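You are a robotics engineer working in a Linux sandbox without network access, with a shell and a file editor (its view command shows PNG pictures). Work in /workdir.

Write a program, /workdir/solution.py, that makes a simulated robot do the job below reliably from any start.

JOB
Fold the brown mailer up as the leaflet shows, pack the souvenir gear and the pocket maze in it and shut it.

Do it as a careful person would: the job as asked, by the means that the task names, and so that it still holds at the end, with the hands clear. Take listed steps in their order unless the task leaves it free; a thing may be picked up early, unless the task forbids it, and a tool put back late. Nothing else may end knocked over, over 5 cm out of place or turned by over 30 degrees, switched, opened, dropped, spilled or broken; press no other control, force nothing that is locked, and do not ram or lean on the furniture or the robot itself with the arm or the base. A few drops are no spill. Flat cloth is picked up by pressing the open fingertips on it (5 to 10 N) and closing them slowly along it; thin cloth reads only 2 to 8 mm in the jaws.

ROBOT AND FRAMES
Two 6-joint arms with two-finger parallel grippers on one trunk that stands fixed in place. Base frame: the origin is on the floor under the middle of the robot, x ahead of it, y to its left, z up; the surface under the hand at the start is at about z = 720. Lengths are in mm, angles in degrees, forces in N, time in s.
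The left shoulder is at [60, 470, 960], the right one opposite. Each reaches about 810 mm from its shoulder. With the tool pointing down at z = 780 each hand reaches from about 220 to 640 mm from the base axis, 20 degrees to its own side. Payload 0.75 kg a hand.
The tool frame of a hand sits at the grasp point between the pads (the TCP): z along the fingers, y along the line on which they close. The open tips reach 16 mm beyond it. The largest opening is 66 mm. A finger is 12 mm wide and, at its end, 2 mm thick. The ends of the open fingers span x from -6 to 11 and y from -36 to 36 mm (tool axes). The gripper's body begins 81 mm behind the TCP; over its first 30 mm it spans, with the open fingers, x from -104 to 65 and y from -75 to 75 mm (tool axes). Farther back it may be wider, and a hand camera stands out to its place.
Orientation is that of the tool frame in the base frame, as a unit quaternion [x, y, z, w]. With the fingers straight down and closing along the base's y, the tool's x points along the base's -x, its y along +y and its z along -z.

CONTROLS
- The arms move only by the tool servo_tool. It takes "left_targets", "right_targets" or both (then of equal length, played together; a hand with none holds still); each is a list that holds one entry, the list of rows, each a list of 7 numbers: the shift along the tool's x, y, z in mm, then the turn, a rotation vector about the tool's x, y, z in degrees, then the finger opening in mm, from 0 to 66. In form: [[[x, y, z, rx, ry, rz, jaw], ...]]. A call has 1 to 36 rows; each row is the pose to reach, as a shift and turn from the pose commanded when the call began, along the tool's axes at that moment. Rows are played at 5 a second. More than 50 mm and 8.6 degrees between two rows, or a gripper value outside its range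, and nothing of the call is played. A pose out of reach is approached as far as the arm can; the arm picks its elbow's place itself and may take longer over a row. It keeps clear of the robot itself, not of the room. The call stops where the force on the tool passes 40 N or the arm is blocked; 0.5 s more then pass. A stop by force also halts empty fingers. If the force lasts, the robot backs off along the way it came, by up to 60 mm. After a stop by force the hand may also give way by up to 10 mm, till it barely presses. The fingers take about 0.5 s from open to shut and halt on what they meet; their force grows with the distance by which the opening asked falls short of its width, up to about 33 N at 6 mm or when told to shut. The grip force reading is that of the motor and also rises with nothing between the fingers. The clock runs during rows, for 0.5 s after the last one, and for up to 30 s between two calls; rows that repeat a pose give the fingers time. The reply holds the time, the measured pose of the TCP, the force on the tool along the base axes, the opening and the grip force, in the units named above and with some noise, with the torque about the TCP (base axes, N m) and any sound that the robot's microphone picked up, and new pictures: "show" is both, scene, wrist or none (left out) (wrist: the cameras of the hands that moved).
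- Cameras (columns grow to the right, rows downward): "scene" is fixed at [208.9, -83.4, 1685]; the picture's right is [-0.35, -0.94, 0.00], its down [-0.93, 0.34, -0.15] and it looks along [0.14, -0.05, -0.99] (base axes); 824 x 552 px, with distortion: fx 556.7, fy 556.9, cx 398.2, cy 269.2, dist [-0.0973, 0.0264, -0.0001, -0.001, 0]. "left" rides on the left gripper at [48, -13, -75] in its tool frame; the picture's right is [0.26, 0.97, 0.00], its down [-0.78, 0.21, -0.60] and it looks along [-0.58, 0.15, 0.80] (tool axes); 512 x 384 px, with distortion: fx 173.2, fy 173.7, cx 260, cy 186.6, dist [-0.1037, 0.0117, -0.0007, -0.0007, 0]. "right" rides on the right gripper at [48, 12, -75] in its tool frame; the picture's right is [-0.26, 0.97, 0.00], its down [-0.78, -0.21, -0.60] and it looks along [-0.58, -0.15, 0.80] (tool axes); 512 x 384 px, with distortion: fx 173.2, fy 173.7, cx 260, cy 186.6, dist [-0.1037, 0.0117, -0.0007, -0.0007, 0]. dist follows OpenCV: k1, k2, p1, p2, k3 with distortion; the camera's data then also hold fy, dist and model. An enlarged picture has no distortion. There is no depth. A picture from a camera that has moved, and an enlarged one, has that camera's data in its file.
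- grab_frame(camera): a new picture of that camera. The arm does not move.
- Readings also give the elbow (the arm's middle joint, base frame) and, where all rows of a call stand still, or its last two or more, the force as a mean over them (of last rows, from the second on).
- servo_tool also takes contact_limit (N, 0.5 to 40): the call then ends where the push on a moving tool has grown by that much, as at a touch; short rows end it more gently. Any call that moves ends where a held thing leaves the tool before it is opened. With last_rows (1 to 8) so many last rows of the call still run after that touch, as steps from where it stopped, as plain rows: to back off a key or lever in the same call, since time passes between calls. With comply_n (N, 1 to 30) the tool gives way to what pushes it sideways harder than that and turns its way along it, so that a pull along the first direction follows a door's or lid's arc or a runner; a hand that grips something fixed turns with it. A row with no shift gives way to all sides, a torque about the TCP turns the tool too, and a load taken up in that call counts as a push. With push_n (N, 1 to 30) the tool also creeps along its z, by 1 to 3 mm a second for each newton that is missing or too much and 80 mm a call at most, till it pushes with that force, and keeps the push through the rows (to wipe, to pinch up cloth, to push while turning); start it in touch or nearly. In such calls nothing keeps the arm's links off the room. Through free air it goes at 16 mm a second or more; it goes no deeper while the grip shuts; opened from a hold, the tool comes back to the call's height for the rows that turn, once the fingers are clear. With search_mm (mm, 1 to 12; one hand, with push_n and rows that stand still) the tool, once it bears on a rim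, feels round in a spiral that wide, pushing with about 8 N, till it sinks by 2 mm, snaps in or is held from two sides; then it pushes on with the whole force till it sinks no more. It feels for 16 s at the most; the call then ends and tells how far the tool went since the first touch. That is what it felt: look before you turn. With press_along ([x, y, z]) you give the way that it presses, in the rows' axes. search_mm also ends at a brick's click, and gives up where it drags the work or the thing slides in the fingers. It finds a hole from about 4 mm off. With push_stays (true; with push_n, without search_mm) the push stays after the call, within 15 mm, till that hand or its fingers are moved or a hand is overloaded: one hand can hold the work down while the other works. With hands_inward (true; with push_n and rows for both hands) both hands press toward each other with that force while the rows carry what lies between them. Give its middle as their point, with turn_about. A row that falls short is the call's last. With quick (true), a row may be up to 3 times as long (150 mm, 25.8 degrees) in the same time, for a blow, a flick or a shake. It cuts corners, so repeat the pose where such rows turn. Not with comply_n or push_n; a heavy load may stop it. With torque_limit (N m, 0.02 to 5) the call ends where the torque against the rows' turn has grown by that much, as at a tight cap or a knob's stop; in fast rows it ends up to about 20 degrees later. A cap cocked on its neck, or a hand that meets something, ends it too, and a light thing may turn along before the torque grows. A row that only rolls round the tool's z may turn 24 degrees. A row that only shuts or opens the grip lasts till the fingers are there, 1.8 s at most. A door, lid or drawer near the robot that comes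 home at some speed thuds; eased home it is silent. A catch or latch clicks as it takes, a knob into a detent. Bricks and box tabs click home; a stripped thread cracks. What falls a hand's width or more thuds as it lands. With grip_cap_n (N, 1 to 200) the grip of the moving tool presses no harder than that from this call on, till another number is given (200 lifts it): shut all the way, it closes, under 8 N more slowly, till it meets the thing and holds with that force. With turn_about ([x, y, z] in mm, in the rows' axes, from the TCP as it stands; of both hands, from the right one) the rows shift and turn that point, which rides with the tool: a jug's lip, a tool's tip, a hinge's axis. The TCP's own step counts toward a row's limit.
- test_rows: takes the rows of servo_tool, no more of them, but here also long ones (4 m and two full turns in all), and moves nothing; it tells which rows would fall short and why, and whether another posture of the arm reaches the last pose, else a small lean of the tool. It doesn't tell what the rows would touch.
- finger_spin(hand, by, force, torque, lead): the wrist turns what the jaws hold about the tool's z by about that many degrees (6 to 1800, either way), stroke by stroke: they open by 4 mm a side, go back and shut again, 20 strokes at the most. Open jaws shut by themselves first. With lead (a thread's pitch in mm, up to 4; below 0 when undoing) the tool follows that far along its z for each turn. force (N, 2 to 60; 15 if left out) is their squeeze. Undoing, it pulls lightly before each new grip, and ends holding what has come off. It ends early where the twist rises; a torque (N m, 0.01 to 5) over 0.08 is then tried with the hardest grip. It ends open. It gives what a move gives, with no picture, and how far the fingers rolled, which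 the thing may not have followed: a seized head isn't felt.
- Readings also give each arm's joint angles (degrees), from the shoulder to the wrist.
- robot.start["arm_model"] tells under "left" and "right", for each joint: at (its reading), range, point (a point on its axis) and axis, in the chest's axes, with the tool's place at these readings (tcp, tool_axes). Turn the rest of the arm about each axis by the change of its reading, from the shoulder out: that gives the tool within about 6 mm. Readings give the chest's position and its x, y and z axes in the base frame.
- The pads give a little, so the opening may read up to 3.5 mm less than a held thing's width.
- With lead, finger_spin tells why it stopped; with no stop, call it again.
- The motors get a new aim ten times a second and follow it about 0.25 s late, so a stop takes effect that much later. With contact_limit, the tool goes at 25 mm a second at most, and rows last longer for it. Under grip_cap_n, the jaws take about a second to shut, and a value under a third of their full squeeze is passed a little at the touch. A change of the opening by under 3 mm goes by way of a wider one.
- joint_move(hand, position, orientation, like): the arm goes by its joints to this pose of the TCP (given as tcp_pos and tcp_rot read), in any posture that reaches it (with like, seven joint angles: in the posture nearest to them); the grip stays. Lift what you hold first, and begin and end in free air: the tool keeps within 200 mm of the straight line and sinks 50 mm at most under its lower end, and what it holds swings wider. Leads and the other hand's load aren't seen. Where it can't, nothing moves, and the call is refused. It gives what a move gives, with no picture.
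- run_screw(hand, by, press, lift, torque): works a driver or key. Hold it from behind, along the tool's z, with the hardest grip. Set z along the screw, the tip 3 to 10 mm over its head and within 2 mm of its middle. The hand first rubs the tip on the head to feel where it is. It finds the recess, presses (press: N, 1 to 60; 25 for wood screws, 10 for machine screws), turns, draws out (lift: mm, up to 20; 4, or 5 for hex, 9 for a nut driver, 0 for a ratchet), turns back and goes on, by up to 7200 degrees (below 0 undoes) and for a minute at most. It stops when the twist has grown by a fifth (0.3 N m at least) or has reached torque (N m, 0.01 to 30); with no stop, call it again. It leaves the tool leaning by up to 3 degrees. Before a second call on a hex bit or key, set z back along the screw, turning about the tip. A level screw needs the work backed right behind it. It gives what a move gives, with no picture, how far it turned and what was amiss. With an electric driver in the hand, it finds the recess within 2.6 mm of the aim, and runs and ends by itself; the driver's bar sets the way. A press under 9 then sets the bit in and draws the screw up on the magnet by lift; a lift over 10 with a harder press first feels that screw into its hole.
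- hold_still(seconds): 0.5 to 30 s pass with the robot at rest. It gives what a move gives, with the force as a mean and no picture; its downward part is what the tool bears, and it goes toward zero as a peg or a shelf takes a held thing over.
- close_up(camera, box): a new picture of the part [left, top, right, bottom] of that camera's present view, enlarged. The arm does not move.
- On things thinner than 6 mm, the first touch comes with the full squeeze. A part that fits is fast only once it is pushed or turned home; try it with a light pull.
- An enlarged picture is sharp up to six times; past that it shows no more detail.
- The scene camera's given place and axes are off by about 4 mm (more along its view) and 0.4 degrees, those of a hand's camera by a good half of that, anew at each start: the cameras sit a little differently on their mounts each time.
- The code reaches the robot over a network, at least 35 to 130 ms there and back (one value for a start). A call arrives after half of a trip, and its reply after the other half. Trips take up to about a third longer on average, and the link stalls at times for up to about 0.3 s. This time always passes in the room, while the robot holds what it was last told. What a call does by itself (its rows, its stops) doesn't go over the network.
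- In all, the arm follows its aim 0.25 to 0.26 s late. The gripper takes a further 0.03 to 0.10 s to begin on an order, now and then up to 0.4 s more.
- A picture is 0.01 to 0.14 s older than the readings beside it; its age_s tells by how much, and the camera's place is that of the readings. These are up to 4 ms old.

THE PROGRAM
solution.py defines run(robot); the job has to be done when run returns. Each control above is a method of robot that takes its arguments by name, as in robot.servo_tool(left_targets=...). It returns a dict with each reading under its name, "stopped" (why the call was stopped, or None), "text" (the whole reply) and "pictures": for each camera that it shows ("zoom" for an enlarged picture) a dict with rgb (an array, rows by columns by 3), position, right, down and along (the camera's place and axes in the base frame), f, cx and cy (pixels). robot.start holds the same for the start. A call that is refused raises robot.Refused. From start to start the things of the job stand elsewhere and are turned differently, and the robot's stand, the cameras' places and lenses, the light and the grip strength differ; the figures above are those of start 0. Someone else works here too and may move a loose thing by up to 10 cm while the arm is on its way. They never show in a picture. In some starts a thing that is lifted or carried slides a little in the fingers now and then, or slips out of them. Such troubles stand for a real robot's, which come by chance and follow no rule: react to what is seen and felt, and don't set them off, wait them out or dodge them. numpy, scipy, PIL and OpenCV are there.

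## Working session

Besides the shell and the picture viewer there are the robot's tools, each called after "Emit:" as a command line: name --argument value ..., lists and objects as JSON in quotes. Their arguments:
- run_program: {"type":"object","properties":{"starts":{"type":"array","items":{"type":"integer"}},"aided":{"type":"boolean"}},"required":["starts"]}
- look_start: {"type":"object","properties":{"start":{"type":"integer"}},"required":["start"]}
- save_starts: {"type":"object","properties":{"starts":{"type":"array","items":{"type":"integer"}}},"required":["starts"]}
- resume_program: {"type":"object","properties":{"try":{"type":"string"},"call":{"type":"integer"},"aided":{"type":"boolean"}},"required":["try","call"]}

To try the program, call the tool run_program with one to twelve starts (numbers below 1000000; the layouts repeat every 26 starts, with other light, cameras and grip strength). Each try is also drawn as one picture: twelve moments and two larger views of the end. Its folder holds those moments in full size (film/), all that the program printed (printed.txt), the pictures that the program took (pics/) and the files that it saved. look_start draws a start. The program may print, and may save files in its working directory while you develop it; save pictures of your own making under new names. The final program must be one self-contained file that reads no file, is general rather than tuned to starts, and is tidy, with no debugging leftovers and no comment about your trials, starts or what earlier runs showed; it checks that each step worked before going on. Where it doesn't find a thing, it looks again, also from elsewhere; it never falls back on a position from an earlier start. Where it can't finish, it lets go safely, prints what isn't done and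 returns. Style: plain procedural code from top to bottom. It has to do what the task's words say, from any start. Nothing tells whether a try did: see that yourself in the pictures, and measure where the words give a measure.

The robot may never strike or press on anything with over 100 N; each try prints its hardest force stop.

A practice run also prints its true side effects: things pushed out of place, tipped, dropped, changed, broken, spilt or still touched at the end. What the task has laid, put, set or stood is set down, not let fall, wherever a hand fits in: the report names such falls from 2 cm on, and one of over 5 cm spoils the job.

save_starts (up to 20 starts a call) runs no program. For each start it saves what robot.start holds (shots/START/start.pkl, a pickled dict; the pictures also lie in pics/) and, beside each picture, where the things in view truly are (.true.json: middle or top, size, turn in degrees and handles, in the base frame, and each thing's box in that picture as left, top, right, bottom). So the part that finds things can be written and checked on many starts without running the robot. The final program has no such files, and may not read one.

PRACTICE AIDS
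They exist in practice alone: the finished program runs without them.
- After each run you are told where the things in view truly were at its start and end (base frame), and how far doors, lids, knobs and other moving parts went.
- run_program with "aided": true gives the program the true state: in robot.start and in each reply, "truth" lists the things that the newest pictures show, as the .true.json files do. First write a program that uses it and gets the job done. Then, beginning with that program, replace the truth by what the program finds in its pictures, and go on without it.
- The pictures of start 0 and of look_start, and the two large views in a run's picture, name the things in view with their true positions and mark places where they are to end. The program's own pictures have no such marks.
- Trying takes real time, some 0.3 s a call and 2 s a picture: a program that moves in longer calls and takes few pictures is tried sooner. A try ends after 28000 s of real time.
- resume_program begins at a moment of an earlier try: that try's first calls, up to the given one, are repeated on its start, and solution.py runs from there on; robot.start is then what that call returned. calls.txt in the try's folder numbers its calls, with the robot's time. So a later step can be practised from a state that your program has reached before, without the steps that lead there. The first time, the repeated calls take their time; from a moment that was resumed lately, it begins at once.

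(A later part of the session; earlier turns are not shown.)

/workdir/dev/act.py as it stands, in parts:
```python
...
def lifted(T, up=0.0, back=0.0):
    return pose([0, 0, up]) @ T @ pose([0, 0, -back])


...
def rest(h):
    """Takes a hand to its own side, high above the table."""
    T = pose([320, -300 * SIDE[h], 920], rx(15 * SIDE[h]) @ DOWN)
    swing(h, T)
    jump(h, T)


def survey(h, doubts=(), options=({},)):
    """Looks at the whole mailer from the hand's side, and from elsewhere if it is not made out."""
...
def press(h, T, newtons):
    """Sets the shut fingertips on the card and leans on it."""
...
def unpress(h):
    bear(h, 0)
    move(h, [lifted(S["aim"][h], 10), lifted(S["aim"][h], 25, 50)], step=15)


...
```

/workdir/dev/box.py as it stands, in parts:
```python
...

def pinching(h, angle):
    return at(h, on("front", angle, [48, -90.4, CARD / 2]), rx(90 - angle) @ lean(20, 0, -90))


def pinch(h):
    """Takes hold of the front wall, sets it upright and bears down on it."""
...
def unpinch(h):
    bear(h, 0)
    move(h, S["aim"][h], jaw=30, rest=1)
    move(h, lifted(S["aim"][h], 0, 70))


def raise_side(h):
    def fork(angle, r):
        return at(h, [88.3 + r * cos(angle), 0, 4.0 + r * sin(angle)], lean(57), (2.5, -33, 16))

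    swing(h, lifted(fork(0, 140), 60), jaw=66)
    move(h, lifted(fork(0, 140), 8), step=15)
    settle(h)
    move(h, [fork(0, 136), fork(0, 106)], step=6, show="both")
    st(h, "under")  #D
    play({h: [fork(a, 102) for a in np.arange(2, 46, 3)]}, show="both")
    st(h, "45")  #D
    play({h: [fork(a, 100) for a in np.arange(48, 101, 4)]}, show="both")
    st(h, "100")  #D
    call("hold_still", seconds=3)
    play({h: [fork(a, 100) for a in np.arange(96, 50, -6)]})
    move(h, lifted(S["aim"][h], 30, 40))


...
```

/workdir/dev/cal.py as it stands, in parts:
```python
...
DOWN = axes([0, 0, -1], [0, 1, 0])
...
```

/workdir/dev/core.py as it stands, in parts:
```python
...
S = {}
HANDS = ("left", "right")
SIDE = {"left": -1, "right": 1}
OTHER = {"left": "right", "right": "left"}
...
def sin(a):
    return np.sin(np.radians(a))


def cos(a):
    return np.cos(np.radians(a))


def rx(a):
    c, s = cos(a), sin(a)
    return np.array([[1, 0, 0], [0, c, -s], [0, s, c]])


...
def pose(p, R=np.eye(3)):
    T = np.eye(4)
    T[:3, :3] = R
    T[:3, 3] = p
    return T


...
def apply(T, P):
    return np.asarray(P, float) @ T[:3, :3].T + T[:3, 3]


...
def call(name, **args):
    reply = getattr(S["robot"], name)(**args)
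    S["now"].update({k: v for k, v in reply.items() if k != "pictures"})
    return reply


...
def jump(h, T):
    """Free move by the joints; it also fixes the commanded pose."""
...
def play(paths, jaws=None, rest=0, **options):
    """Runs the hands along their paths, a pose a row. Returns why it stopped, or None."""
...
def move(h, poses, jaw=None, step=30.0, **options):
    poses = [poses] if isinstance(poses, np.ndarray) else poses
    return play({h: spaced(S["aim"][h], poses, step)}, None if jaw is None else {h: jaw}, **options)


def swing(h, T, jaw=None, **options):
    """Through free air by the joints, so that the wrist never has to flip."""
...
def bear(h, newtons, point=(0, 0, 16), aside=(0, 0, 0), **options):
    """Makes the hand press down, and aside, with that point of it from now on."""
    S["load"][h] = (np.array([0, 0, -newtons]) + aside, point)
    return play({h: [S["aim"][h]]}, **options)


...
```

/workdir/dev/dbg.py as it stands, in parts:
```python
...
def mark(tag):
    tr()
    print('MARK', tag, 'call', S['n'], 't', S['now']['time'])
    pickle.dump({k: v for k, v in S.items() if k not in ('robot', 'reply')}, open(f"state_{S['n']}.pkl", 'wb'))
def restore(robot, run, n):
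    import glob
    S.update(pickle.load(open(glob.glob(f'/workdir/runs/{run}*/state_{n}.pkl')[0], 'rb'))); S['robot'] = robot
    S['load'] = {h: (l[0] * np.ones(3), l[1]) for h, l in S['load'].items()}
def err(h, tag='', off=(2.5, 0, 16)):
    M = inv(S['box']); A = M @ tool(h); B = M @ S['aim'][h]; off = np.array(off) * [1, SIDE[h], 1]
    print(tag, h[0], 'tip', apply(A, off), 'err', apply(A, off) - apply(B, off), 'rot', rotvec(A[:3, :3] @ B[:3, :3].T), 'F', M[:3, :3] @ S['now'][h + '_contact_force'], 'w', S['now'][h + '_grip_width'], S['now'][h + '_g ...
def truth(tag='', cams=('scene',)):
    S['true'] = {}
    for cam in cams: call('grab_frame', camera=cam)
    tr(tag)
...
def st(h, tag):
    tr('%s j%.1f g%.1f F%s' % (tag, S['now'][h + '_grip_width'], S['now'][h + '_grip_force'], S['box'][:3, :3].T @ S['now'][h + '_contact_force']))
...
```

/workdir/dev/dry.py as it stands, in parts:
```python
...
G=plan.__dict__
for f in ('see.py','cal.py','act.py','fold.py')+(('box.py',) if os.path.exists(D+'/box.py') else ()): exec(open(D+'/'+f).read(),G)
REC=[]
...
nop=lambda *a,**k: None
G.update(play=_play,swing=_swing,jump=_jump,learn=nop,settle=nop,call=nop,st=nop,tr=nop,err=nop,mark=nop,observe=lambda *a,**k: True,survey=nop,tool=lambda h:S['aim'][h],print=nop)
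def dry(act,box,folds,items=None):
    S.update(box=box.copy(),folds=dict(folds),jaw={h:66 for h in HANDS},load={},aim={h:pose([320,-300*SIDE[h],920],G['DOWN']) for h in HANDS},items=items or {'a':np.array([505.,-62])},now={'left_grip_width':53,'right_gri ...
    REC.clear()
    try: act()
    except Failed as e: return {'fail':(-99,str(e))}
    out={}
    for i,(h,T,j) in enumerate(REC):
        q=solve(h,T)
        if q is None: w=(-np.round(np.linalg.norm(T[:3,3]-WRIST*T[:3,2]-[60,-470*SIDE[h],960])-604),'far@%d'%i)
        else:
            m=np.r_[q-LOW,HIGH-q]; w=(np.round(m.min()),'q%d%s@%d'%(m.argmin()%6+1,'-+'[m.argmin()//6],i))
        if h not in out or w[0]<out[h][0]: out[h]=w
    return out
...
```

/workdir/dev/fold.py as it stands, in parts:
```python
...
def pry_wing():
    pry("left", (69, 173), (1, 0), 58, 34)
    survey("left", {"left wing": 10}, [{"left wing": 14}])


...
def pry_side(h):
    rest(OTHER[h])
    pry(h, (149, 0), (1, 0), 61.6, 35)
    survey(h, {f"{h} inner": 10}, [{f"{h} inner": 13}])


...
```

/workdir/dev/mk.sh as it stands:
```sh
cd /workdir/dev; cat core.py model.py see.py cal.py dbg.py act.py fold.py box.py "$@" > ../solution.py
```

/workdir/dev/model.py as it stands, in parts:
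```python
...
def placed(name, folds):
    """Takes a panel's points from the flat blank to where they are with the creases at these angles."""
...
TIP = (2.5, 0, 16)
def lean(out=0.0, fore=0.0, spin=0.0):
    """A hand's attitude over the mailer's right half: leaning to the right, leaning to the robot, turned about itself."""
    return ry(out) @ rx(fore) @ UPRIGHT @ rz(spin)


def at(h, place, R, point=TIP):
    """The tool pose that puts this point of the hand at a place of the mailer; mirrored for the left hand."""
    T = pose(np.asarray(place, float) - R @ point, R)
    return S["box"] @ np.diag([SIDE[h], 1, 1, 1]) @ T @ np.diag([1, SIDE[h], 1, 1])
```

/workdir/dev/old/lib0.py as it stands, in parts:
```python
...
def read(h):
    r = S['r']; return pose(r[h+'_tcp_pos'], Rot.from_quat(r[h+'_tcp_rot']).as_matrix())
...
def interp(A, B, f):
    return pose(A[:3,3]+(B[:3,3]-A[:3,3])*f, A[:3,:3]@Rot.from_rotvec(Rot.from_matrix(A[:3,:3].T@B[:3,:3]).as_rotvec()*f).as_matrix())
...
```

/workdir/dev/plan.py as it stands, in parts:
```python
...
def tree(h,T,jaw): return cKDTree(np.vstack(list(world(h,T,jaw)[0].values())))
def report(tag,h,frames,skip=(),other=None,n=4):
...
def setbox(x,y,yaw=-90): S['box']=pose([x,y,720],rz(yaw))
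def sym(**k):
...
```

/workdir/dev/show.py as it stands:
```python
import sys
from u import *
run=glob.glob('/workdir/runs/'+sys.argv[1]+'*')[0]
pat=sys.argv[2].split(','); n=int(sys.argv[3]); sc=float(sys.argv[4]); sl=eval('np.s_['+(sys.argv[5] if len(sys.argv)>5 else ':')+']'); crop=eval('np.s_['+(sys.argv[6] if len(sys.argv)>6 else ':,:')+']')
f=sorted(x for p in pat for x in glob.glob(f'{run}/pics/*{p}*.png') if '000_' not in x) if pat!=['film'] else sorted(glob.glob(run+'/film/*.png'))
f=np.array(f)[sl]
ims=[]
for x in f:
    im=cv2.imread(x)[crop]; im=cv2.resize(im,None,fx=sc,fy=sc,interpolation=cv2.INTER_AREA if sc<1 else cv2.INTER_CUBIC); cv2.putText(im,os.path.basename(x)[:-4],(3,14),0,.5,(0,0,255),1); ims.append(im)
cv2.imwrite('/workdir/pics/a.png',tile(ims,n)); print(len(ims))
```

View /workdir/pics/a.png

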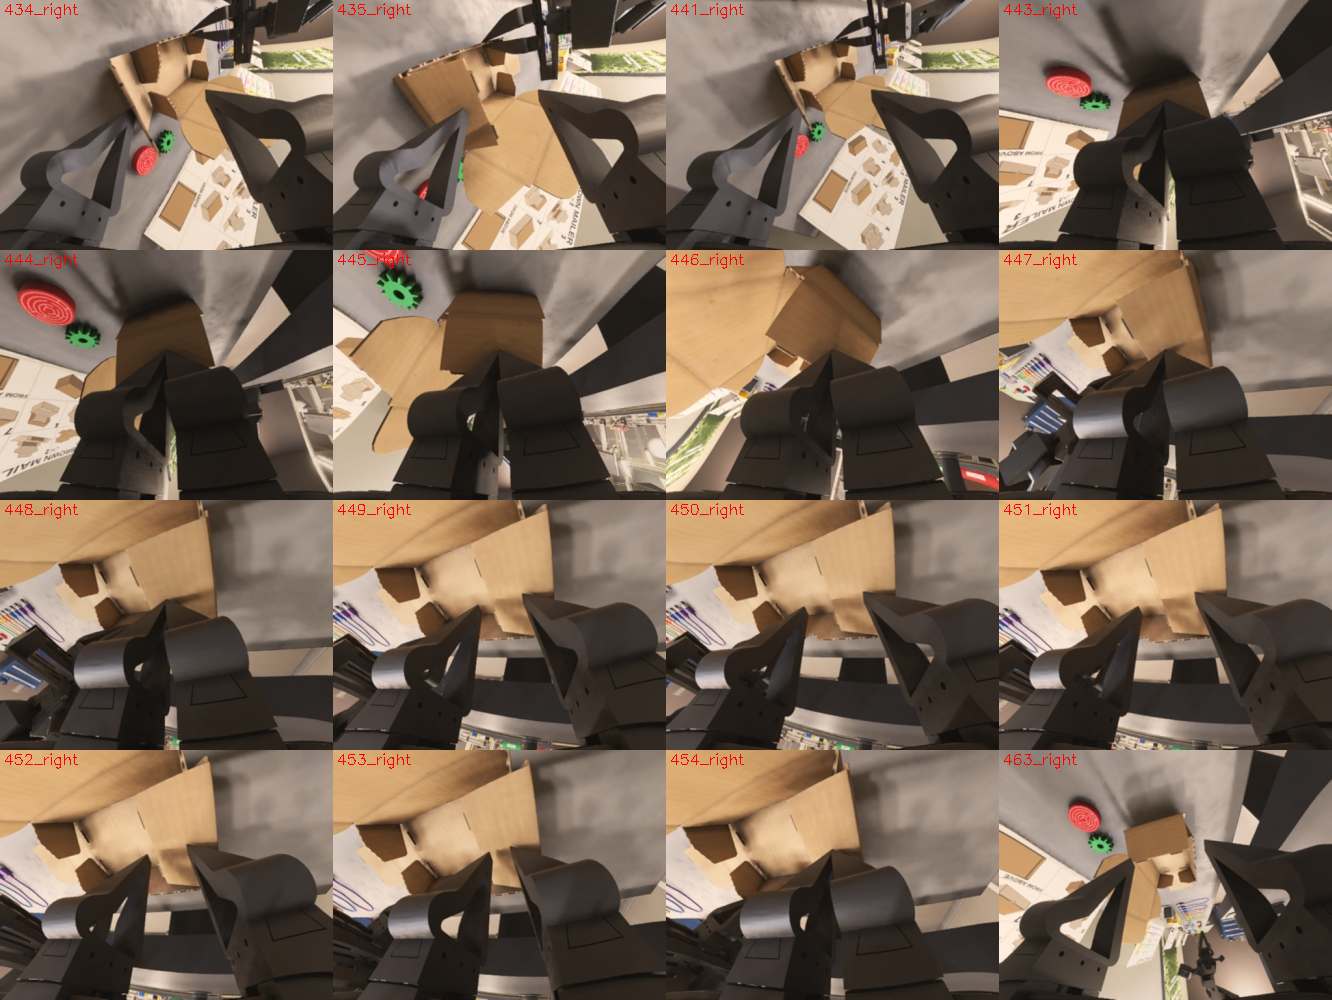

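```bash
cd /workdir/dev; cat > p10.py <<'E'
from dry import *
g=lambda n:G[n]
def straddle(h,bend,spin=180,v=-4):
    hinge=np.array([np.interp(bend,[0,120,180],[88,86,82]),np.interp(bend,[0,120,180],[67,66,60])])
    inner=hinge+40*np.array([-sin(bend),cos(bend)])+1.2*np.array([cos(bend),sin(bend)])
    outer=np.array([89,np.interp(bend,[60,120,180],[38,35,21])])
    d=outer-inner; tilt=min(55,np.degrees(np.arctan2(-d[1],d[0]))); jaw=min(66,np.linalg.norm(d) if tilt<55 else 66)
    return at(h,[inner[0],v,inner[1]],lean(tilt,0,spin),(2.5,-jaw/2,16)),jaw,tilt,inner
def push(h,a,spin=180,v=-4):
    return at(h,[88.3+106*cos(a)+1.2*sin(a),v,1.2+106*sin(a)],lean(55,0,spin),(2.5,-33,16))
for b in range(0,181,15): print(b,np.round(straddle('right',b)[1:3]),straddle('right',b)[3],end=' | ')
print()
for h in HANDS:
  for b in ((360,30,-90),(372,18,-94),(348,42,-86)):
    setbox(*b); o=tree(OTHER[h],g('pinching')(OTHER[h],90),2)
    F=lambda **k:{**sym(front_ear=85,back_ear=85),'front':90,'back':80,'left wing':15,**{f'{h} {n}':a for n,a in k.items()}}
    for spin in (180,):
        report(f'{h} push',h,[(push(h,a,spin),66,F(outer=a,inner=15)) for a in range(40,91,10)],skip=(f'{h} inner',),other=o)
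        report(f'{h} roll',h,[(*straddle(h,a,spin)[:2],F(outer=90,top=np.interp(a,[0,120,180],[0,17,75]),inner=a-np.interp(a,[0,120,180],[0,17,75]))) for a in range(0,181,15)],skip=(f'{h} inner',f'{h} outer',f'{h} top','ear'),other=o,n=5)
E
python3 p10.py | cut -c1-420
```

```text
Traceback (most recent call last):
  File "/workdir/dev/p10.py", line 11, in <module>
    for b in range(0,181,15): print(b,np.round(straddle('right',b)[1:3]),straddle('right',b)[3],end=' | ')
                                               ~~~~~~~~^^^^^^^^^^^
  File "/workdir/dev/p10.py", line 8, in straddle
    return at(h,[inner[0],v,inner[1]],lean(tilt,0,spin),(2.5,-jaw/2,16)),jaw,tilt,inner
           ~~^^^^^^^^^^^^^^^^^^^^^^^^^^^^^^^^^^^^^^^^^^^^^^^^^^^^^^^^^^^
  File "<string>", line 63, in at
KeyError: 'box'
```

```bash
cd /workdir/dev; sed -i 's/^for b in range(0,181,15): print/setbox(360,30)\nfor b in range(0,181,15): print/' p10.py; sed -i "s/^def dry(act/import builtins; print=builtins.print\ndef dry(act/" dry.py; python3 p10.py | cut -c1-620
```

```text
0 [66 55] [ 89.2 107. ] | 15 [66 55] [ 78.6 105.8] | 30 [66 55] [ 68.5 102. ] | 45 [66 55] [59.8 95.8] | 60 [61. 54.] [53.  87.5] | 75 [57. 45.] [48.4 77.9] | 90 [53. 36.] [46.5 67.5] | 105 [47. 27.] [47.3 56.9] | 120 [40. 17.] [50.8 47. ] | 135 [34. 10.] [55.9 37.1] | 150 [26.  2.] [63. 29.] | 165 [18. -4.] [71.5 23.2] | 180 [ 8. -7.] [80.8 20. ] | 
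```

```bash
cd /workdir/dev; sed -i "s/,print=nop)/)/; s/exec(open(D+'\/'+f).read(),G)/exec(''.join(l for l in open(D+'\/'+f) if not l.rstrip().endswith('#D')),G)/" dry.py; python3 p10.py | tail -12 | cut -c1-220
```

```text
left push rail-table 34; tip-left outer 38; tip-left front ear 38; tip-left top 38; | q3 [129. 124.] q4 [92. 97.] q5min 47.0 q6 [110. 123.]
left roll q6 -9; cam-left wing 1; cam-lid 12; wrist-other 15; rail-other 18; | q3 [124.  86.] q4 [97. -5.] q5min 29.0 q6 [ 123. -125.]
left push rail-table 34; q6 36; tip-left outer 38; tip-left front ear 38; | q3 [121. 117.] q4 [85. 89.] q5min 49.0 q6 [117. 129.]
left roll q6 -9; cam-left wing 1; cam-lid 12; wrist-other 15; rail-other 18; | q3 [117.  80.] q4 [89. -5.] q5min 33.0 q6 [ 129. -129.]
left push rail-table 34; q3 34; d405-platform 36; tip-left outer 38; | q3 [138. 132.] q4 [101. 106.] q5min 46.0 q6 [102. 116.]
left roll q6 -8; cam-left wing 1; cam-lid 12; wrist-other 15; rail-other 18; | q3 [132.  92.] q4 [106.  -5.] q5min 24.0 q6 [ 116. -120.]
right push rail-table 34; q6 37; tip-right outer 38; tip-right front ear 38; | q3 [125. 117.] q4 [100. 101.] q5min 42.0 q6 [113. 128.]
right roll q6 -9; cam-lid 12; cam-right wing 13; wrist-other 13; rail-other 18; | q3 [117.  69.] q4 [101.  -4.] q5min 28.0 q6 [ 128. -122.]
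right push rail-table 34; tip-right outer 38; tip-right front ear 38; tip-right top 38; | q3 [129. 120.] q4 [105. 106.] q5min 41.0 q6 [110. 125.]
right roll q6 -9; cam-lid 12; cam-right wing 13; wrist-other 13; rail-other 18; | q3 [120.  71.] q4 [106.  -4.] q5min 25.0 q6 [ 125. -119.]
right push rail-table 34; q6 34; tip-right outer 38; tip-right front ear 38; | q3 [121. 114.] q4 [95. 96.] q5min 44.0 q6 [117. 131.]
right roll q6 -9; cam-lid 12; cam-right wing 13; wrist-other 13; rail-other 18; | q3 [114.  67.] q4 [96. -4.] q5min 30.0 q6 [ 131. -124.]
```

```bash
cd /workdir/dev; python3 - <<'E'
s=open('box.py').read()
s=s[:s.index('ROLL = ')]+'''def straddling(h, angle):
    """Pose and opening with one fingertip on the side flap, which has come round by this angle, and the other outside the wall."""
    bend = max(angle - 90, 0)
    if bend == 0:
        u, w = 89.2 + 106 * cos(angle), 1.2 + 106 * sin(angle)
    else:
        u = np.interp(bend, [0, 120, 180], [88, 86, 82]) - 40 * sin(bend) + 1.2 * cos(bend)
        w = np.interp(bend, [0, 120, 180], [67, 66, 60]) + 40 * cos(bend) + 1.2 * sin(bend)
    tilt = np.interp(bend, [120, 165], [15, 0])
    jaw = min(66.0, max(89 - u, 0) / cos(tilt) + np.interp(bend, [85, 115], [66, 0]))
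    return at(h, [u, -5, w], lean(tilt, 0, 180), (2.5, -jaw / 2, 16)), jaw


def roll_side(h):
    swing(h, lifted(straddling(h, 32)[0], 30), jaw=66)
    for angles in (range(32, 91, 4), range(96, 181, 6), range(183, 211, 3), range(214, 231, 4), range(234, 247, 4), range(250, 259, 4), range(262, 271, 4)):
        poses, jaws = zip(*(straddling(h, a) for a in angles))
        play({h: poses}, {h: jaws}, show="both")
        st(h, str(angles[-1])); err(h)  #D
    move(h, S["aim"][h], jaw=0, rest=3, show="both")
    st(h, "squeezed")  #D
    call("hold_still", seconds=5)
    move(h, S["aim"][h], jaw=30, rest=2, show="both")
    st(h, "opened")  #D
'''
open('box.py','w').write(s)
E
cat > p10.py <<'E'
from dry import *
g=lambda n:G[n]
for h in HANDS:
  for b in ((360,30,-90),(372,18,-94),(348,42,-86)):
    setbox(*b); o=tree(OTHER[h],g('pinching')(OTHER[h],90),2)
    F=lambda **k:{**sym(front_ear=85,back_ear=85),'front':90,'back':82,'left wing':15,**{f'{h} {n}':a for n,a in k.items()}}
    top=lambda a:np.interp(a,[90,210,270],[0,17,75])
    report(f'{h} roll',h,[(*g('straddling')(h,a),F(outer=min(a,90),top=top(a),inner=max(a-90,0)-top(a))) for a in range(30,271,10)],skip=(f'{h} inner',f'{h} outer',f'{h} top','ear'),other=o,n=5)
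E
python3 p10.py | cut -c1-220
```

```text
left roll q6 -7; cam-left wing 0; cam-lid 10; rail-other 13; cam-tuck 18; | q3 [123.  93.] q4 [26. -0.] q5min 30.0 q6 [-172. -129.]
left roll q6 -9; cam-left wing 0; cam-lid 10; rail-other 13; cam-tuck 18; | q3 [116.  86.] q4 [24. -0.] q5min 35.0 q6 [-174. -134.]
left roll q6 -5; cam-left wing 0; cam-lid 10; rail-other 13; cam-tuck 18; | q3 [130.  98.] q4 [29. -0.] q5min 26.0 q6 [-170. -125.]
right roll q6 5; cam-lid 10; cam-right wing 10; rail-other 13; cam-tuck 18; | q3 [115.  77.] q4 [23. -0.] q5min 32.0 q6 [-160. -125.]
right roll q6 8; cam-lid 10; cam-right wing 10; rail-other 13; cam-tuck 18; | q3 [118.  79.] q4 [23. -0.] q5min 30.0 q6 [-157. -122.]
right roll q6 2; cam-right wing 10; cam-lid 10; rail-other 13; cam-tuck 18; | q3 [112.  75.] q4 [22. -0.] q5min 34.0 q6 [-163. -128.]
```

```bash
cd /workdir/dev; python3 - <<'E'
s=open('box.py').read()
s=s.replace("return at(h, [u, -5, w], lean(tilt, 0, 180), (2.5, -jaw / 2, 16)), jaw","return at(h, [u, -10, w], lean(tilt, 0, np.interp(angle, [32, 210], [202, 180])), (2.5, -jaw / 2, 16)), jaw")
open('box.py','w').write(s)
E
python3 p10.py | cut -c1-220; cat > r2.py <<'E'


def run(robot):
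    restore(robot, '044', 363)
    try:
        for h in HANDS: jump(h, pose([320, -300 * SIDE[h], 920], rx(15 * SIDE[h]) @ DOWN))
        survey('right', {'back': 3, 'front': 3})
        pinch('left')
        raise_side('right')
        mark('raised')
        roll_side('right')
        h = 'right'
        move(h, lifted(S['aim'][h], 70)); truth('lifted', ('scene', 'right', 'left'))
        press(h, at(h, [83, -10, 63], lean(5, 0, 180)), 15); truth('pressed', ('scene', 'right', 'left')); err(h)
        bear(h, 25, TIP); truth('pressed', ('scene', 'right', 'left')); err(h)
        unpress(h)
        unpinch('left')
        rest('left')
        survey('right', {'back': 10, 'front': 10}, [{'right outer': 90, 'right top': 90, 'right inner': 90}])
        truth('end', ('scene', 'left', 'right'))
    except Failed as failure:
        print("Not done:", failure)
E
python3 - <<'E'
s=open('/workdir/dev/box.py').read()
s=s.replace('step=6, show="both")\n    st(h, "under")  #D','step=6)').replace(''', show="both")
    st(h, "45")  #D''',')').replace(''', show="both")
    st(h, "100")  #D''',')')
open('/workdir/dev/box.py','w').write(s)
E
sh mk.sh r2.py
```

```text
left roll cam-left wing 6; rail-other 11; cam-lid 15; q6 16; finger-front 21; | q3 [126.  93.] q4 [27. -0.] q5min 29.0 q6 [-149. -129.]
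left roll cam-left wing 6; rail-other 11; q6 14; cam-lid 15; finger-front 21; | q3 [119.  87.] q4 [25. -0.] q5min 33.0 q6 [-151. -134.]
left roll cam-left wing 6; rail-other 11; cam-lid 15; q6 19; finger-front 21; | q3 [133.  99.] q4 [29. -0.] q5min 25.0 q6 [-146. -124.]
right roll rail-other 11; cam-lid 15; cam-right wing 15; finger-front 21; cam-tuck 23; | q3 [118.  78.] q4 [23. -0.] q5min 30.0 q6 [-137. -125.]
right roll rail-other 11; cam-lid 15; cam-right wing 15; finger-front 21; cam-tuck 23; | q3 [121.  80.] q4 [23. -0.] q5min 28.0 q6 [-134. -122.]
right roll rail-other 11; cam-right wing 15; cam-lid 15; finger-front 21; cam-tuck 23; | q3 [115.  76.] q4 [23. -0.] q5min 33.0 q6 [-139. -127.]
```

Emit:
resume_program --try "044_start23" --call 363 --aided true

```text
start 23: the program ran to its end; ended at 771 s after 56 calls; force stops 0; side effects: none; picture: runs/046_start23/film.png
truly, at the start (base frame, mm): brown mailer middle [297.0, -27.0, 721.0], turned -95.0 degrees; souvenir gear middle [378.0, -250.0, 728.0], turned -75.0 degrees; brown mailer inside top [301.0, -27.0, 723.0], turned -95.0 degrees; pocket maze middle [591.0, -198.0, 728.0], turned 14.0 degrees; brown mailer left outer wall middle [308.0, 91.0, 721.0], turned to -0.0 degrees (shut 90.0, open 0.0); brown mailer left back ear middle [387.0, 73.0, 721.0], turned to 0.0 degrees (shut 90.0, open 0.0); brown mailer left wall top middle [311.0, 123.0, 721.0], turned to 0.0 degrees (shut 90.0, open 0.0); brown mailer left inner wall middle [314.0, 156.0, 721.0], turned to 0.0 degrees (shut 90.0, open 0.0); brown mailer back wall middle [379.0, -34.0, 721.0], turned to -0.0 degrees (shut 90.0, open 0.0); brown mailer left front ear middle [227.0, 88.0, 721.0], turned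 to -0.0 degrees (shut 90.0, open 0.0); brown mailer left lid wing middle [468.0, 56.0, 721.0], turned to 0.0 degrees (shut 90.0, open 0.0); brown mailer front wall middle [216.0, -19.0, 721.0], turned to 0.0 degrees (shut 90.0, open 0.0); brown mailer lid middle [459.0, -42.0, 721.0], turned to -0.0 degrees (shut 90.0, open 0.0); brown mailer right lid wing middle [450.0, -140.0, 721.0], turned to 0.0 degrees (shut 90.0, open 0.0); brown mailer right back ear middle [367.0, -142.0, 721.0], turned to 0.0 degrees (shut 90.0, open 0.0); brown mailer right inner wall middle [280.0, -209.0, 721.0], turned to 0.0 degrees (shut 90.0, open 0.0)
truly, at the end (base frame, mm): brown mailer middle [371.0, 30.0, 721.0], turned -88.0 degrees; souvenir gear middle [505.0, -63.0, 728.0], turned -66.0 degrees; brown mailer inside top [375.0, 30.0, 723.0], turned -88.0 degrees; pocket maze middle [490.0, -128.0, 728.0], turned 25.0 degrees; brown mailer right inner wall middle [374.0, -76.0, 793.0], turned to 73.5 degrees (shut 90.0, open 0.0); brown mailer right wall top middle [375.0, -97.0, 771.0], turned to 14.4 degrees (shut 90.0, open 0.0); brown mailer right lid wing middle [454.0, -66.0, 828.0], turned to 0.0 degrees (shut 90.0, open 0.0); brown mailer right front ear middle [340.0, -59.0, 752.0], turned to 82.3 degrees (shut 90.0, open 0.0); brown mailer right outer wall middle [374.0, -77.0, 745.0], turned to 51.4 degrees (shut 90.0, open 0.0); brown mailer right back ear middle [411.0, -58.0, 755.0], turned to 80.3 degrees (shut 90.0, open 0.0); brown mailer lid middle [451.0, 32.0, 828.0], turned to 0.6 degrees (shut 90.0, open 0.0); brown mailer tuck flap middle [470.0, 33.0, 902.0], turned to 0.3 degrees (shut 90.0, open 0.0); brown mailer front wall middle [314.0, 28.0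, 750.0], turned to 82.6 degrees (shut 90.0, open 0.0); brown mailer left inner wall middle [365.0, 212.0, 729.0], turned to 12.8 degrees (shut 90.0, open 0.0); brown mailer back wall middle [431.0, 32.0, 750.0], turned to 75.0 degrees (shut 90.0, open 0.0); brown mailer left lid wing middle [443.0, 130.0, 830.0], turned to 15.0 degrees (shut 90.0, open 0.0)
truly, parts that move: brown mailer left outer wall turns from 90 (shut) to 0 (open) degrees: -0 at the start, -0 to 0.6 on the way, 0.1 at the end; brown mailer left back ear turns from 90 (shut) to 0 (open) degrees: 0 at the start, 0 to 79.3 on the way, 79.2 at the end; brown mailer left wall top turns from 90 (shut) to 0 (open) degrees: 0 at the start, 0 to 1.1 on the way, 1 at the end; brown mailer left inner wall turns from 90 (shut) to 0 (open) degrees: 0 at the start, 0 to 12.8 on the way, 12.8 at the end; brown mailer back wall turns from 90 (shut) to 0 (open) degrees: -0 at the start, -0 to 75.1 on the way, 75 at the end; brown mailer left front ear turns from 90 (shut) to 0 (open) degrees: -0 at the start, -0 to 80.6 on the way, 80.5 at the end; brown mailer left lid wing turns from 90 (shut) to 0 (open) degrees: 0 at the start, 0 to 15.1 on the way, 15 at the end; brown mailer front wall turns from 90 (shut) to 0 (open) degrees: 0 at the start, 0 to 89.3 on the way, 82.6 at the end
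 tool; the commanded pose is now the measured one
230 j34.8 g0.6 F[-4.1  2.8  1. ] TRUTH [371.0, 34.0, 721.0] -87.0 0 bw=73.5 fw=88.7 lbe=79.3 lfe=80.5 llw=15.0 rbe=89.0 rfe=89.3 riw=108.5 row=88.6 rwt=15.0
 r tip [69.2 -1.4 45.5] err [0. 0. 0.] rot [0. 0. 0.] F [-4.1  2.8  1. ] w 34.8 0.6
stopped: stopped in row 4 (right hand): the held thing left the tool; the commanded pose is now the measured one
246 j23.4 g0.3 F[ 1.2 -1.6  0.6] TRUTH [372.0, 34.0, 721.0] -87.0 0 bw=73.6 fw=88.7 lbe=79.3 lfe=80.5 llw=15.0 rbe=89.5 rfe=89.5 riw=124.2 row=90.0 rwt=16.9
 r tip [73.5 -1.6 43.3] err [0. 0. 0.] rot [0. 0. 0.] F [ 1.2 -1.6  0.6] w 23.4 0.3
258 j19.3 g12.2 F[ 7.8 -1.7 13.2] TRUTH [372.0, 34.0, 721.0] -87.0 0 bw=73.6 fw=88.6 lbe=79.3 lfe=80.5 llw=15.0 rbe=90.0 rfe=90.0 riw=125.9 row=90.4 rwt=22.0
 r tip [74.2 -1.8 42.4] err [-7.   8.2 20.1] rot [ 1.6  1.5 -0.1] F [ 7.8 -1.7 13.2] w 19.3 12.2
270 j17.9 g18.6 F[-10.5   7.8   2.1] TRUTH [372.0, 34.0, 722.0] -87.0 0 bw=73.8 fw=88.5 lbe=79.3 lfe=80.5 llw=15.0 rbe=89.9 rfe=89.8 riw=125.4 row=90.3 rwt=25.4
 r tip [75.  -1.8 42.4] err [-9.9  8.2 22.4] rot [2.  2.  0.3] F [-10.5   7.8   2.1] w 17.9 18.6
squeezed j17.5 g18.1 F[-3.1  2.8 14.6] TRUTH [372.0, 34.0, 722.0] -87.0 0 bw=74.0 fw=88.3 lbe=79.3 lfe=80.5 llw=15.0 rbe=89.8 rfe=89.8 riw=124.9 row=90.3 rwt=26.9
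opened j30.6 g1.7 F[-1.6  0.7  4.9] TRUTH [372.0, 34.0, 722.0] -88.0 0 bw=75.1 fw=88.3 lbe=79.3 lfe=80.5 llw=15.0 rbe=89.8 rfe=89.8 riw=124.8 row=90.3 rwt=26.1
lifted TRUTH [369.0, 28.0, 724.0] -89.0 1 bw=75.0 fw=87.6 lbe=79.3 lfe=80.5 llw=15.0 rbe=83.1 rfe=87.3 riw=88.9 row=71.4 rwt=16.4
stopped: stopped in row 2 (right hand): the arm was blocked; the commanded pose is now the measured one
pressed TRUTH [371.0, 31.0, 723.0] -89.0 1 bw=74.9 fw=88.3 lbe=79.3 lfe=80.5 llw=15.0 rbe=81.7 rfe=85.4 riw=98.1 row=53.7 rwt=17.3
 r tip [78.9 -8.4 64.9] err [-4.1  1.6  1.9] rot [ 0.4  0.5 -0.3] F [-1.1  0.4 17.1] w 0.0 16.5
pressed TRUTH [371.0, 31.0, 723.0] -89.0 1 bw=75.0 fw=88.4 lbe=79.3 lfe=80.5 llw=15.0 rbe=81.9 rfe=85.4 riw=98.2 row=53.7 rwt=17.3
 r tip [78.9 -8.4 64.5] err [-4.1  1.6  1.5] rot [ 0.4  0.5 -0.2] F [-2.1  0.9 25.3] w 0.0 15.9
  fit right 0.66 0.68 [370.9  29.1] -88.4 moved [-1.8  7. ] b=73.2 f=80.3
survey TRUTH [371.0, 30.0, 721.0] -88.0 0 bw=75.0 fw=82.6 lbe=79.2 lfe=80.5 liw=12.8 llw=15.0 rbe=80.3 rfe=82.3 riw=73.5 row=51.4 rwt=14.4
end TRUTH [371.0, 30.0, 721.0] -88.0 0 bw=75.0 fw=82.6 liw=12.8 llw=15.0 rbe=80.3 rfe=82.3 riw=73.5 row=51.4 rwt=14.4
```

```bash
cd /workdir/dev; head -19 ../runs/046_start23/printed.txt | cut -c1-200; python3 show.py 046 right 4 0.65 -14:-2
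```

```text
  fit right 0.96 [363.9  27.3] -90.5 moved [0.2 0.8] b=72.2 f=74.3
survey TRUTH [364.0, 29.0, 722.0] -90.0 0 bw=73.6 fw=75.4 lbe=79.3 lfe=80.6 liw=12.8 llw=15.1 rbe=80.4 rfe=82.3 riw=12.9
pinched j2.3 g20.8 F[ 3.2 -1.2  3.3] TRUTH [366.0, 29.0, 722.0] -90.0 0 bw=73.7 fw=74.3 lbe=79.3 lfe=80.6 liw=12.8 llw=15.1 rbe=80.4 rfe=82.3 riw=12.9
upright j2.5 g20.9 F[-4.5 -3.2 14.2] TRUTH [367.0, 30.0, 722.0] -90.0 0 bw=73.7 fw=88.2 lbe=79.3 lfe=80.6 liw=12.8 llw=15.1 rbe=80.4 rfe=82.3 riw=12.9
 TRUTH [367.0, 30.0, 722.0] -89.0 0 bw=73.7 fw=89.2 lbe=79.3 lfe=80.6 liw=12.8 llw=15.1 rbe=80.4 rfe=85.2 riw=15.5 row=49.1
MARK raised call 381 t 714.2
88 j65.9 g0.3 F[ 8.1 -5.7  0.5] TRUTH [367.0, 30.0, 722.0] -89.0 0 bw=73.7 fw=89.3 lbe=79.3 lfe=80.5 liw=12.8 llw=15.0 rbe=86.1 rfe=88.6 riw=18.5 row=80.6 rwt=3.4
 r tip [123.5 -16.1  99.2] err [-0.1  2.5  0.3] rot [ 0.3  0.5 -0.5] F [ 8.1 -5.7  0.5] w 65.9 0.3
180 j66.0 g0.2 F[ 6.8 -4.6  4.4] TRUTH [367.0, 30.0, 722.0] -89.0 0 bw=73.7 fw=89.3 lbe=79.3 lfe=80.5 llw=15.0 rbe=90.8 rfe=90.0 riw=63.5 row=90.4 rwt=21.4
 r tip [ 76.  -10.   61.8] err [-2.3  2.2  2.9] rot [ 0.3  0.5 -0.4] F [ 6.8 -4.6  4.4] w 66.0 0.2
stopped: stopped in row 10 (right hand): the held thing left the tool; the commanded pose is now the measured one
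210 j42.3 g0.6 F[ 5.4 -3.2  0.2] TRUTH [367.0, 30.0, 721.0] -89.0 0 bw=73.7 fw=89.3 lbe=79.3 lfe=80.5 llw=15.0 rbe=89.2 rfe=89.4 riw=99.9 row=89.3 rwt=17.2
 r tip [70.2 -9.1 44.4] err [0. 0. 0.] rot [0. 0. 0.] F [ 5.4 -3.2  0.2] w 42.3 0.6
stopped: stopped in row 6 (right hand): the held thing left the tool; the commanded pose is now the measured one
230 j34.8 g0.6 F[-4.1  2.8  1. ] TRUTH [371.0, 34.0, 721.0] -87.0 0 bw=73.5 fw=88.7 lbe=79.3 lfe=80.5 llw=15.0 rbe=89.0 rfe=89.3 riw=108.5 row=88.6 rwt=15.0
 r tip [69.2 -1.4 45.5] err [0. 0. 0.] rot [0. 0. 0.] F [-4.1  2.8  1. ] w 34.8 0.6
stopped: stopped in row 4 (right hand): the held thing left the tool; the commanded pose is now the measured one
246 j23.4 g0.3 F[ 1.2 -1.6  0.6] TRUTH [372.0, 34.0, 721.0] -87.0 0 bw=73.6 fw=88.7 lbe=79.3 lfe=80.5 llw=15.0 rbe=89.5 rfe=89.5 riw=124.2 row=90.0 rwt=16.9
 r tip [73.5 -1.6 43.3] err [0. 0. 0.] rot [0. 0. 0.] F [ 1.2 -1.6  0.6] w 23.4 0.3
12
```

View /workdir/pics/a.png

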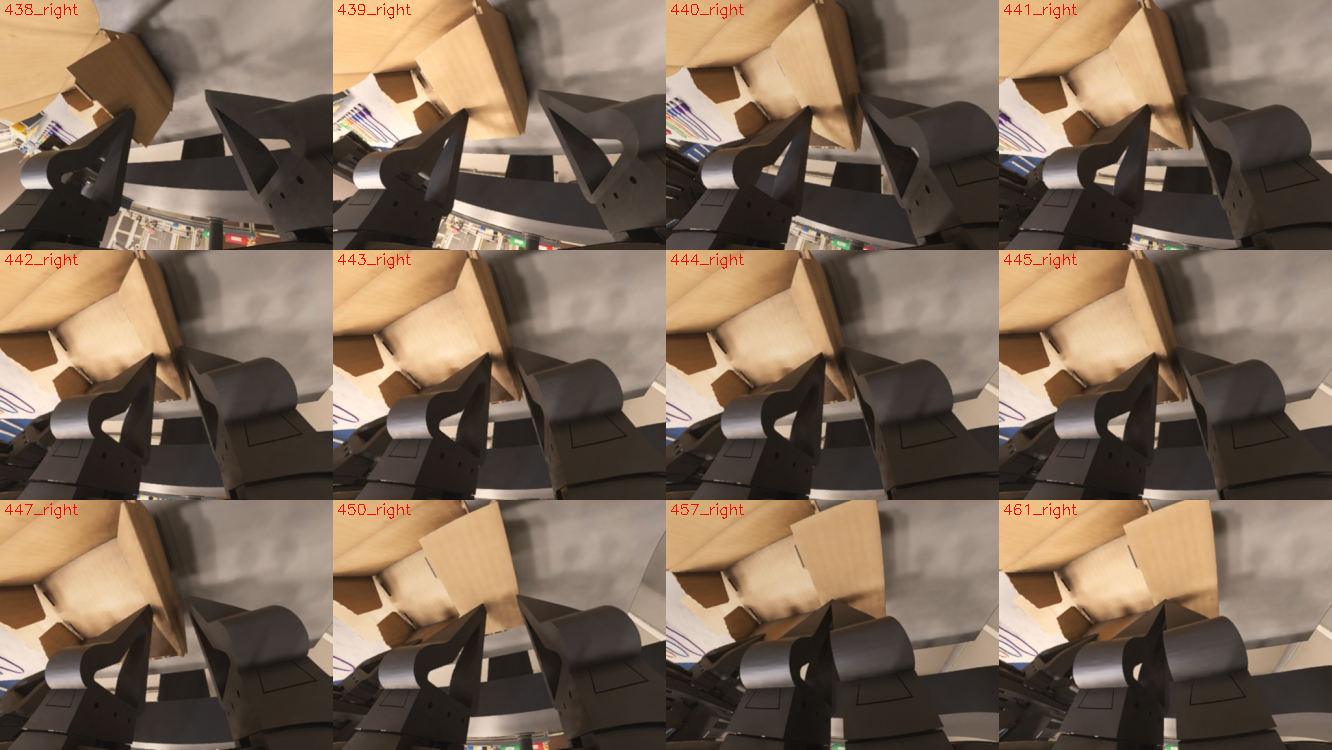

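```bash
cd /workdir/dev; python3 - <<'E'
s=open('box.py').read()
s=s[:s.index('def straddling')]+'''def straddling(h, u, w, jaw=66.0, tilt=15.0, spin=180.0):
    """The pose with the inner fingertip at this place and the other one outside it."""
    return at(h, [u, -10, w], lean(tilt, 0, spin), (2.5, -jaw / 2, 16))


def on_side(top, inner, reach):
    """The place on the inner wall's face, this far from its crease, with the outer wall upright."""
    return apply(placed("right inner", {"right outer": 90, "right top": top, "right inner": inner}), [154.1 + reach, 0, 0])[::2]


def roll_side(h):
    inward = -SIDE[h] * S["box"][:3, 0]
    swing(h, lifted(straddling(h, 190, 42, spin=202), 50), jaw=66)
    move(h, [straddling(h, u, w, spin=spin) for u, w, spin in ((190, 42, 202), (160, 55, 200), (123, 74, 196), (92, 79, 192))], step=8, show="both")
    st(h, "up"); err(h)  #D
    S["load"][h] = (5 * inward, TIP)
    for tops in (range(-10, 31, 5), range(35, 61, 5), range(65, 101, 5)):
        play({h: [straddling(h, *on_side(top, 28, 13), spin=190) for top in tops]}, show="both")
        st(h, str(tops[-1])); err(h)  #D
    call("hold_still", seconds=4)
    S["load"][h] = (3 * inward, TIP)
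    steps = np.linspace(0, 1, 12)
    jaws = 66 - 26 * steps
    play({h: [straddling(h, *on_side(90, 40 + 15 * f, 13 + 19 * f), jaw, 15 - 10 * f, 190 - 10 * f) for f, jaw in zip(steps, jaws)]}, {h: jaws}, show="both")
    st(h, "down"); err(h)  #D
    S["load"][h] = (np.zeros(3), TIP)
    for cap in (6, 10):
        call("servo_tool", **{h + "_targets": [[[0, 0, 0, 0, 0, 0, 0]] * 5]}, grip_cap_n=cap, show="both"); S["jaw"][h] = 0
        st(h, "squeezed"); err(h)  #D
    move(h, straddling(h, 80.4, 28, 9, 0), step=2, show="both")
    st(h, "lowered"); err(h)  #D
    call("servo_tool", **{h + "_targets": [[[0, 0, 0, 0, 0, 0, 0]] * 5]}, grip_cap_n=200, show="both")
    st(h, "squeezed"); err(h)  #D
    move(h, straddling(h, 80.4, 24, 9, 0), step=1, show="both")
    st(h, "lowered"); err(h)  #D
    move(h, S["aim"][h], jaw=40, rest=2, show="both")
    st(h, "opened")  #D
'''
open('box.py','w').write(s)
E
cat > r2.py <<'E'


def run(robot):
    restore(robot, '046', 381)
    try:
        roll_side('right')
        h = 'right'
        move(h, S['aim'][h], jaw=66); move(h, lifted(S['aim'][h], 70)); truth('lifted', ('scene', 'right', 'left'))
        mark('rolled')
    except Failed as failure:
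        print("Not done:", failure)
E
sh mk.sh r2.py
```

```text
(no output)
```

Emit:
resume_program --try "046_start23" --call 381 --aided true

```text
start 23: the program ran to its end; ended at 754 s after 18 calls; force stops 0; side effects: mailer front is still touched; picture: runs/047_start23/film.png
truly, at the start (base frame, mm): brown mailer middle [297.0, -27.0, 721.0], turned -95.0 degrees; souvenir gear middle [378.0, -250.0, 728.0], turned -75.0 degrees; brown mailer inside top [301.0, -27.0, 723.0], turned -95.0 degrees; pocket maze middle [591.0, -198.0, 728.0], turned 14.0 degrees; brown mailer left outer wall middle [308.0, 91.0, 721.0], turned to -0.0 degrees (shut 90.0, open 0.0); brown mailer left back ear middle [387.0, 73.0, 721.0], turned to 0.0 degrees (shut 90.0, open 0.0); brown mailer left wall top middle [311.0, 123.0, 721.0], turned to 0.0 degrees (shut 90.0, open 0.0); brown mailer left inner wall middle [314.0, 156.0, 721.0], turned to 0.0 degrees (shut 90.0, open 0.0); brown mailer back wall middle [379.0, -34.0, 721.0], turned to -0.0 degrees (shut 90.0, open 0.0); brown mailer left front ear middle [227.0, 88.0, 721.0], turned to -0.0 degrees (shut 90.0, open 0.0); brown mailer left lid wing middle [468.0, 56.0, 721.0], turned to 0.0 degrees (shut 90.0, open 0.0); brown mailer front wall middle [216.0, -19.0, 721.0], turned to 0.0 degrees (shut 90.0, open 0.0); brown mailer lid middle [459.0, -42.0, 721.0], turned to -0.0 degrees (shut 90.0, open 0.0); brown mailer right lid wing middle [450.0, -140.0, 721.0], turned to 0.0 degrees (shut 90.0, open 0.0); brown mailer right back ear middle [367.0, -142.0, 721.0], turned to 0.0 degrees (shut 90.0, open 0.0); brown mailer right inner wall middle [280.0, -209.0, 721.0], turned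 to 0.0 degrees (shut 90.0, open 0.0)
truly, at the end (base frame, mm): brown mailer middle [368.0, 30.0, 722.0], turned -89.0 degrees; brown mailer inside top [372.0, 30.0, 723.0], turned -89.0 degrees; brown mailer right inner wall middle [370.0, -69.0, 788.0], turned to 63.6 degrees (shut 90.0, open 0.0); brown mailer left front ear middle [336.0, 118.0, 750.0], turned to 80.5 degrees (shut 90.0, open 0.0); brown mailer front wall middle [315.0, 29.0, 751.0], turned to 89.0 degrees (shut 90.0, open 0.0); brown mailer right wall top middle [370.0, -95.0, 771.0], turned to 37.8 degrees (shut 90.0, open 0.0); brown mailer right front ear middle [340.0, -57.0, 750.0], turned to 85.5 degrees (shut 90.0, open 0.0); brown mailer right outer wall middle [370.0, -77.0, 745.0], turned to 51.2 degrees (shut 90.0, open 0.0); brown mailer right back ear middle [407.0, -58.0, 754.0], turned to 80.4 degrees (shut 90.0, open 0.0); brown mailer right lid wing middle [449.0, -67.0, 829.0], turned to 0.0 degrees (shut 90.0, open 0.0); brown mailer left back ear middle [404.0, 120.0, 754.0], turned to 79.3 degrees (shut 90.0, open 0.0); brown mailer left outer wall middle [366.0, 148.0, 722.0], turned to 0.2 degrees (shut 90.0, open 0.0); brown mailer left wall top middle [365.0, 181.0, 722.0], turned to 1.1 degrees (shut 90.0, open 0.0); brown mailer back wall middle [428.0, 31.0, 750.0], turned to 75.7 degrees (shut 90.0, open 0.0); brown mailer lid middle [447.0, 32.0, 828.0], turned to 0.9 degrees (shut 90.0, open 0.0); brown mailer left lid wing middle [440.0, 129.0, 830.0], turned to 15.0 degrees (shut 90.0, open 0.0)
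truly, parts that move: brown mailer left outer wall turns from 90 (shut) to 0 (open) degrees: -0 at the start, -0 to 0.2 on the way, 0.2 at the end; brown mailer left back ear turns from 90 (shut) to 0 (open) degrees: 0 at the start, 0 to 79.3 on the way, 79.3 at the end; brown mailer left wall top turns from 90 (shut) to 0 (open) degrees: 0 at the start, 0 to 1.1 on the way, 1.1 at the end; brown mailer left inner wall turns from 90 (shut) to 0 (open) degrees: 0 at the start, 0 to 12.8 on the way, 12.8 at the end; brown mailer back wall turns from 90 (shut) to 0 (open) degrees: -0 at the start, -0 to 75.8 on the way, 75.7 at the end; brown mailer left front ear turns from 90 (shut) to 0 (open) degrees: -0 at the start, -0 to 80.6 on the way, 80.5 at the end; brown mailer left lid wing turns from 90 (shut) to 0 (open) degrees: 0 at the start, 0 to 15.1 on the way, 15 at the end; brown mailer front wall turns from 90 (shut) to 0 (open) degrees: 0 at the start, 0 to 89.3 on the way, 89 at the end
2.7 row=90.5 rwt=21.4
 r tip [103.1 -12.6  68.6] err [-2.8  3.1  3.1] rot [ 0.6  0.6 -0.1] F [10.6 -7.7  2.1] w 65.0 0.1
60 j65.4 g0.1 F[10.  -5.8  4.1] TRUTH [367.0, 30.0, 722.0] -89.0 0 bw=73.7 fw=89.2 lbe=79.3 lfe=80.5 llw=15.0 rbe=92.9 rfe=90.2 riw=33.1 row=90.5 rwt=40.8
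 r tip [ 98.  -12.7  61.8] err [-2.9  3.1  5. ] rot [ 0.5  0.7 -0.1] F [10.  -5.8  4.1] w 65.4 0.1
100 j66.0 g0.0 F[-3.4  3.3  6.5] TRUTH [367.0, 30.0, 721.0] -89.0 0 bw=73.8 fw=89.2 lbe=79.3 lfe=80.5 llw=15.0 rbe=95.8 rfe=89.5 riw=36.9 row=90.0 rwt=62.3
 r tip [ 95.1 -12.3  52.6] err [-7.1  3.5  8.9] rot [ 0.9  1.4 -0.3] F [-3.4  3.3  6.5] w 66.0 0.0
down j40.4 g0.8 F[ 7.  -5.1  3.4] TRUTH [367.0, 30.0, 721.0] -89.0 0 bw=74.3 fw=89.3 lbe=79.3 lfe=80.5 llw=15.0 rbe=88.6 rfe=89.3 riw=70.0 row=87.5 rwt=62.1
 r tip [74.9 -8.9 38.7] err [-7.3  1.1  5.6] rot [0.6 1.  0.1] F [ 7.  -5.1  3.4] w 40.4 0.8
squeezed j28.6 g4.0 F[ 7.4 -4.7  5.1] TRUTH [368.0, 30.0, 721.0] -89.0 0 bw=74.4 fw=89.3 lbe=79.3 lfe=80.5 llw=15.0 rbe=88.9 rfe=89.3 riw=81.2 row=88.0 rwt=59.3
 r tip [75.2 -9.1 38.5] err [-6.9  0.9  5.4] rot [0.4 0.9 0.3] F [ 7.4 -4.7  5.1] w 28.6 4.0
squeezed j21.3 g8.7 F[ 2.1 -1.8  7. ] TRUTH [368.0, 30.0, 721.0] -89.0 0 bw=74.5 fw=89.1 lbe=79.3 lfe=80.5 llw=15.0 rbe=89.9 rfe=89.4 riw=97.4 row=89.1 rwt=54.1
 r tip [77.4 -7.8 38.1] err [-4.7  2.2  5. ] rot [0.5 0.5 0.1] F [ 2.1 -1.8  7. ] w 21.3 8.7
lowered j18.7 g8.3 F[10.1 -7.3  9.2] TRUTH [368.0, 31.0, 721.0] -89.0 0 bw=74.7 fw=89.1 lbe=79.3 lfe=80.5 llw=15.0 rbe=89.2 rfe=89.4 riw=105.8 row=89.1 rwt=51.7
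 r tip [78.9 -7.5 37.1] err [-6.   2.5  9.1] rot [ 0.8  1.3 -0. ] F [10.1 -7.3  9.2] w 18.7 8.3
squeezed j17.0 g19.8 F[ 9.9 -5.6 10.3] TRUTH [368.0, 31.0, 721.0] -89.0 0 bw=75.1 fw=89.1 lbe=79.3 lfe=80.5 llw=15.0 rbe=89.3 rfe=89.4 riw=111.8 row=89.4 rwt=48.4
 r tip [79.3 -7.5 37.1] err [-5.6  2.5  9.1] rot [0.7 1.1 0. ] F [ 9.9 -5.6 10.3] w 17.0 19.8
lowered j16.5 g18.5 F[ 2.1 -2.6 16.7] TRUTH [368.0, 31.0, 721.0] -89.0 0 bw=75.4 fw=89.0 lbe=79.3 lfe=80.5 llw=15.0 rbe=89.3 rfe=89.4 riw=113.2 row=89.5 rwt=48.1
 r tip [79.5 -7.3 36.7] err [-5.4  2.7 12.7] rot [0.9 1.1 0.3] F [ 2.1 -2.6 16.7] w 16.5 18.5
opened j40.6 g0.0 F[-3.   2.1  4.9] TRUTH [368.0, 31.0, 721.0] -89.0 0 bw=75.7 fw=89.1 lbe=79.3 lfe=80.5 llw=15.0 rbe=89.1 rfe=89.4 riw=103.3 row=89.0 rwt=52.1
lifted TRUTH [368.0, 30.0, 722.0] -89.0 0 bw=75.7 fw=89.0 lbe=79.3 lfe=80.5 llw=15.0 rbe=80.4 rfe=85.5 riw=63.6 row=51.2 rwt=37.8
 TRUTH None None None 
MARK rolled call 399 t 753.7
```

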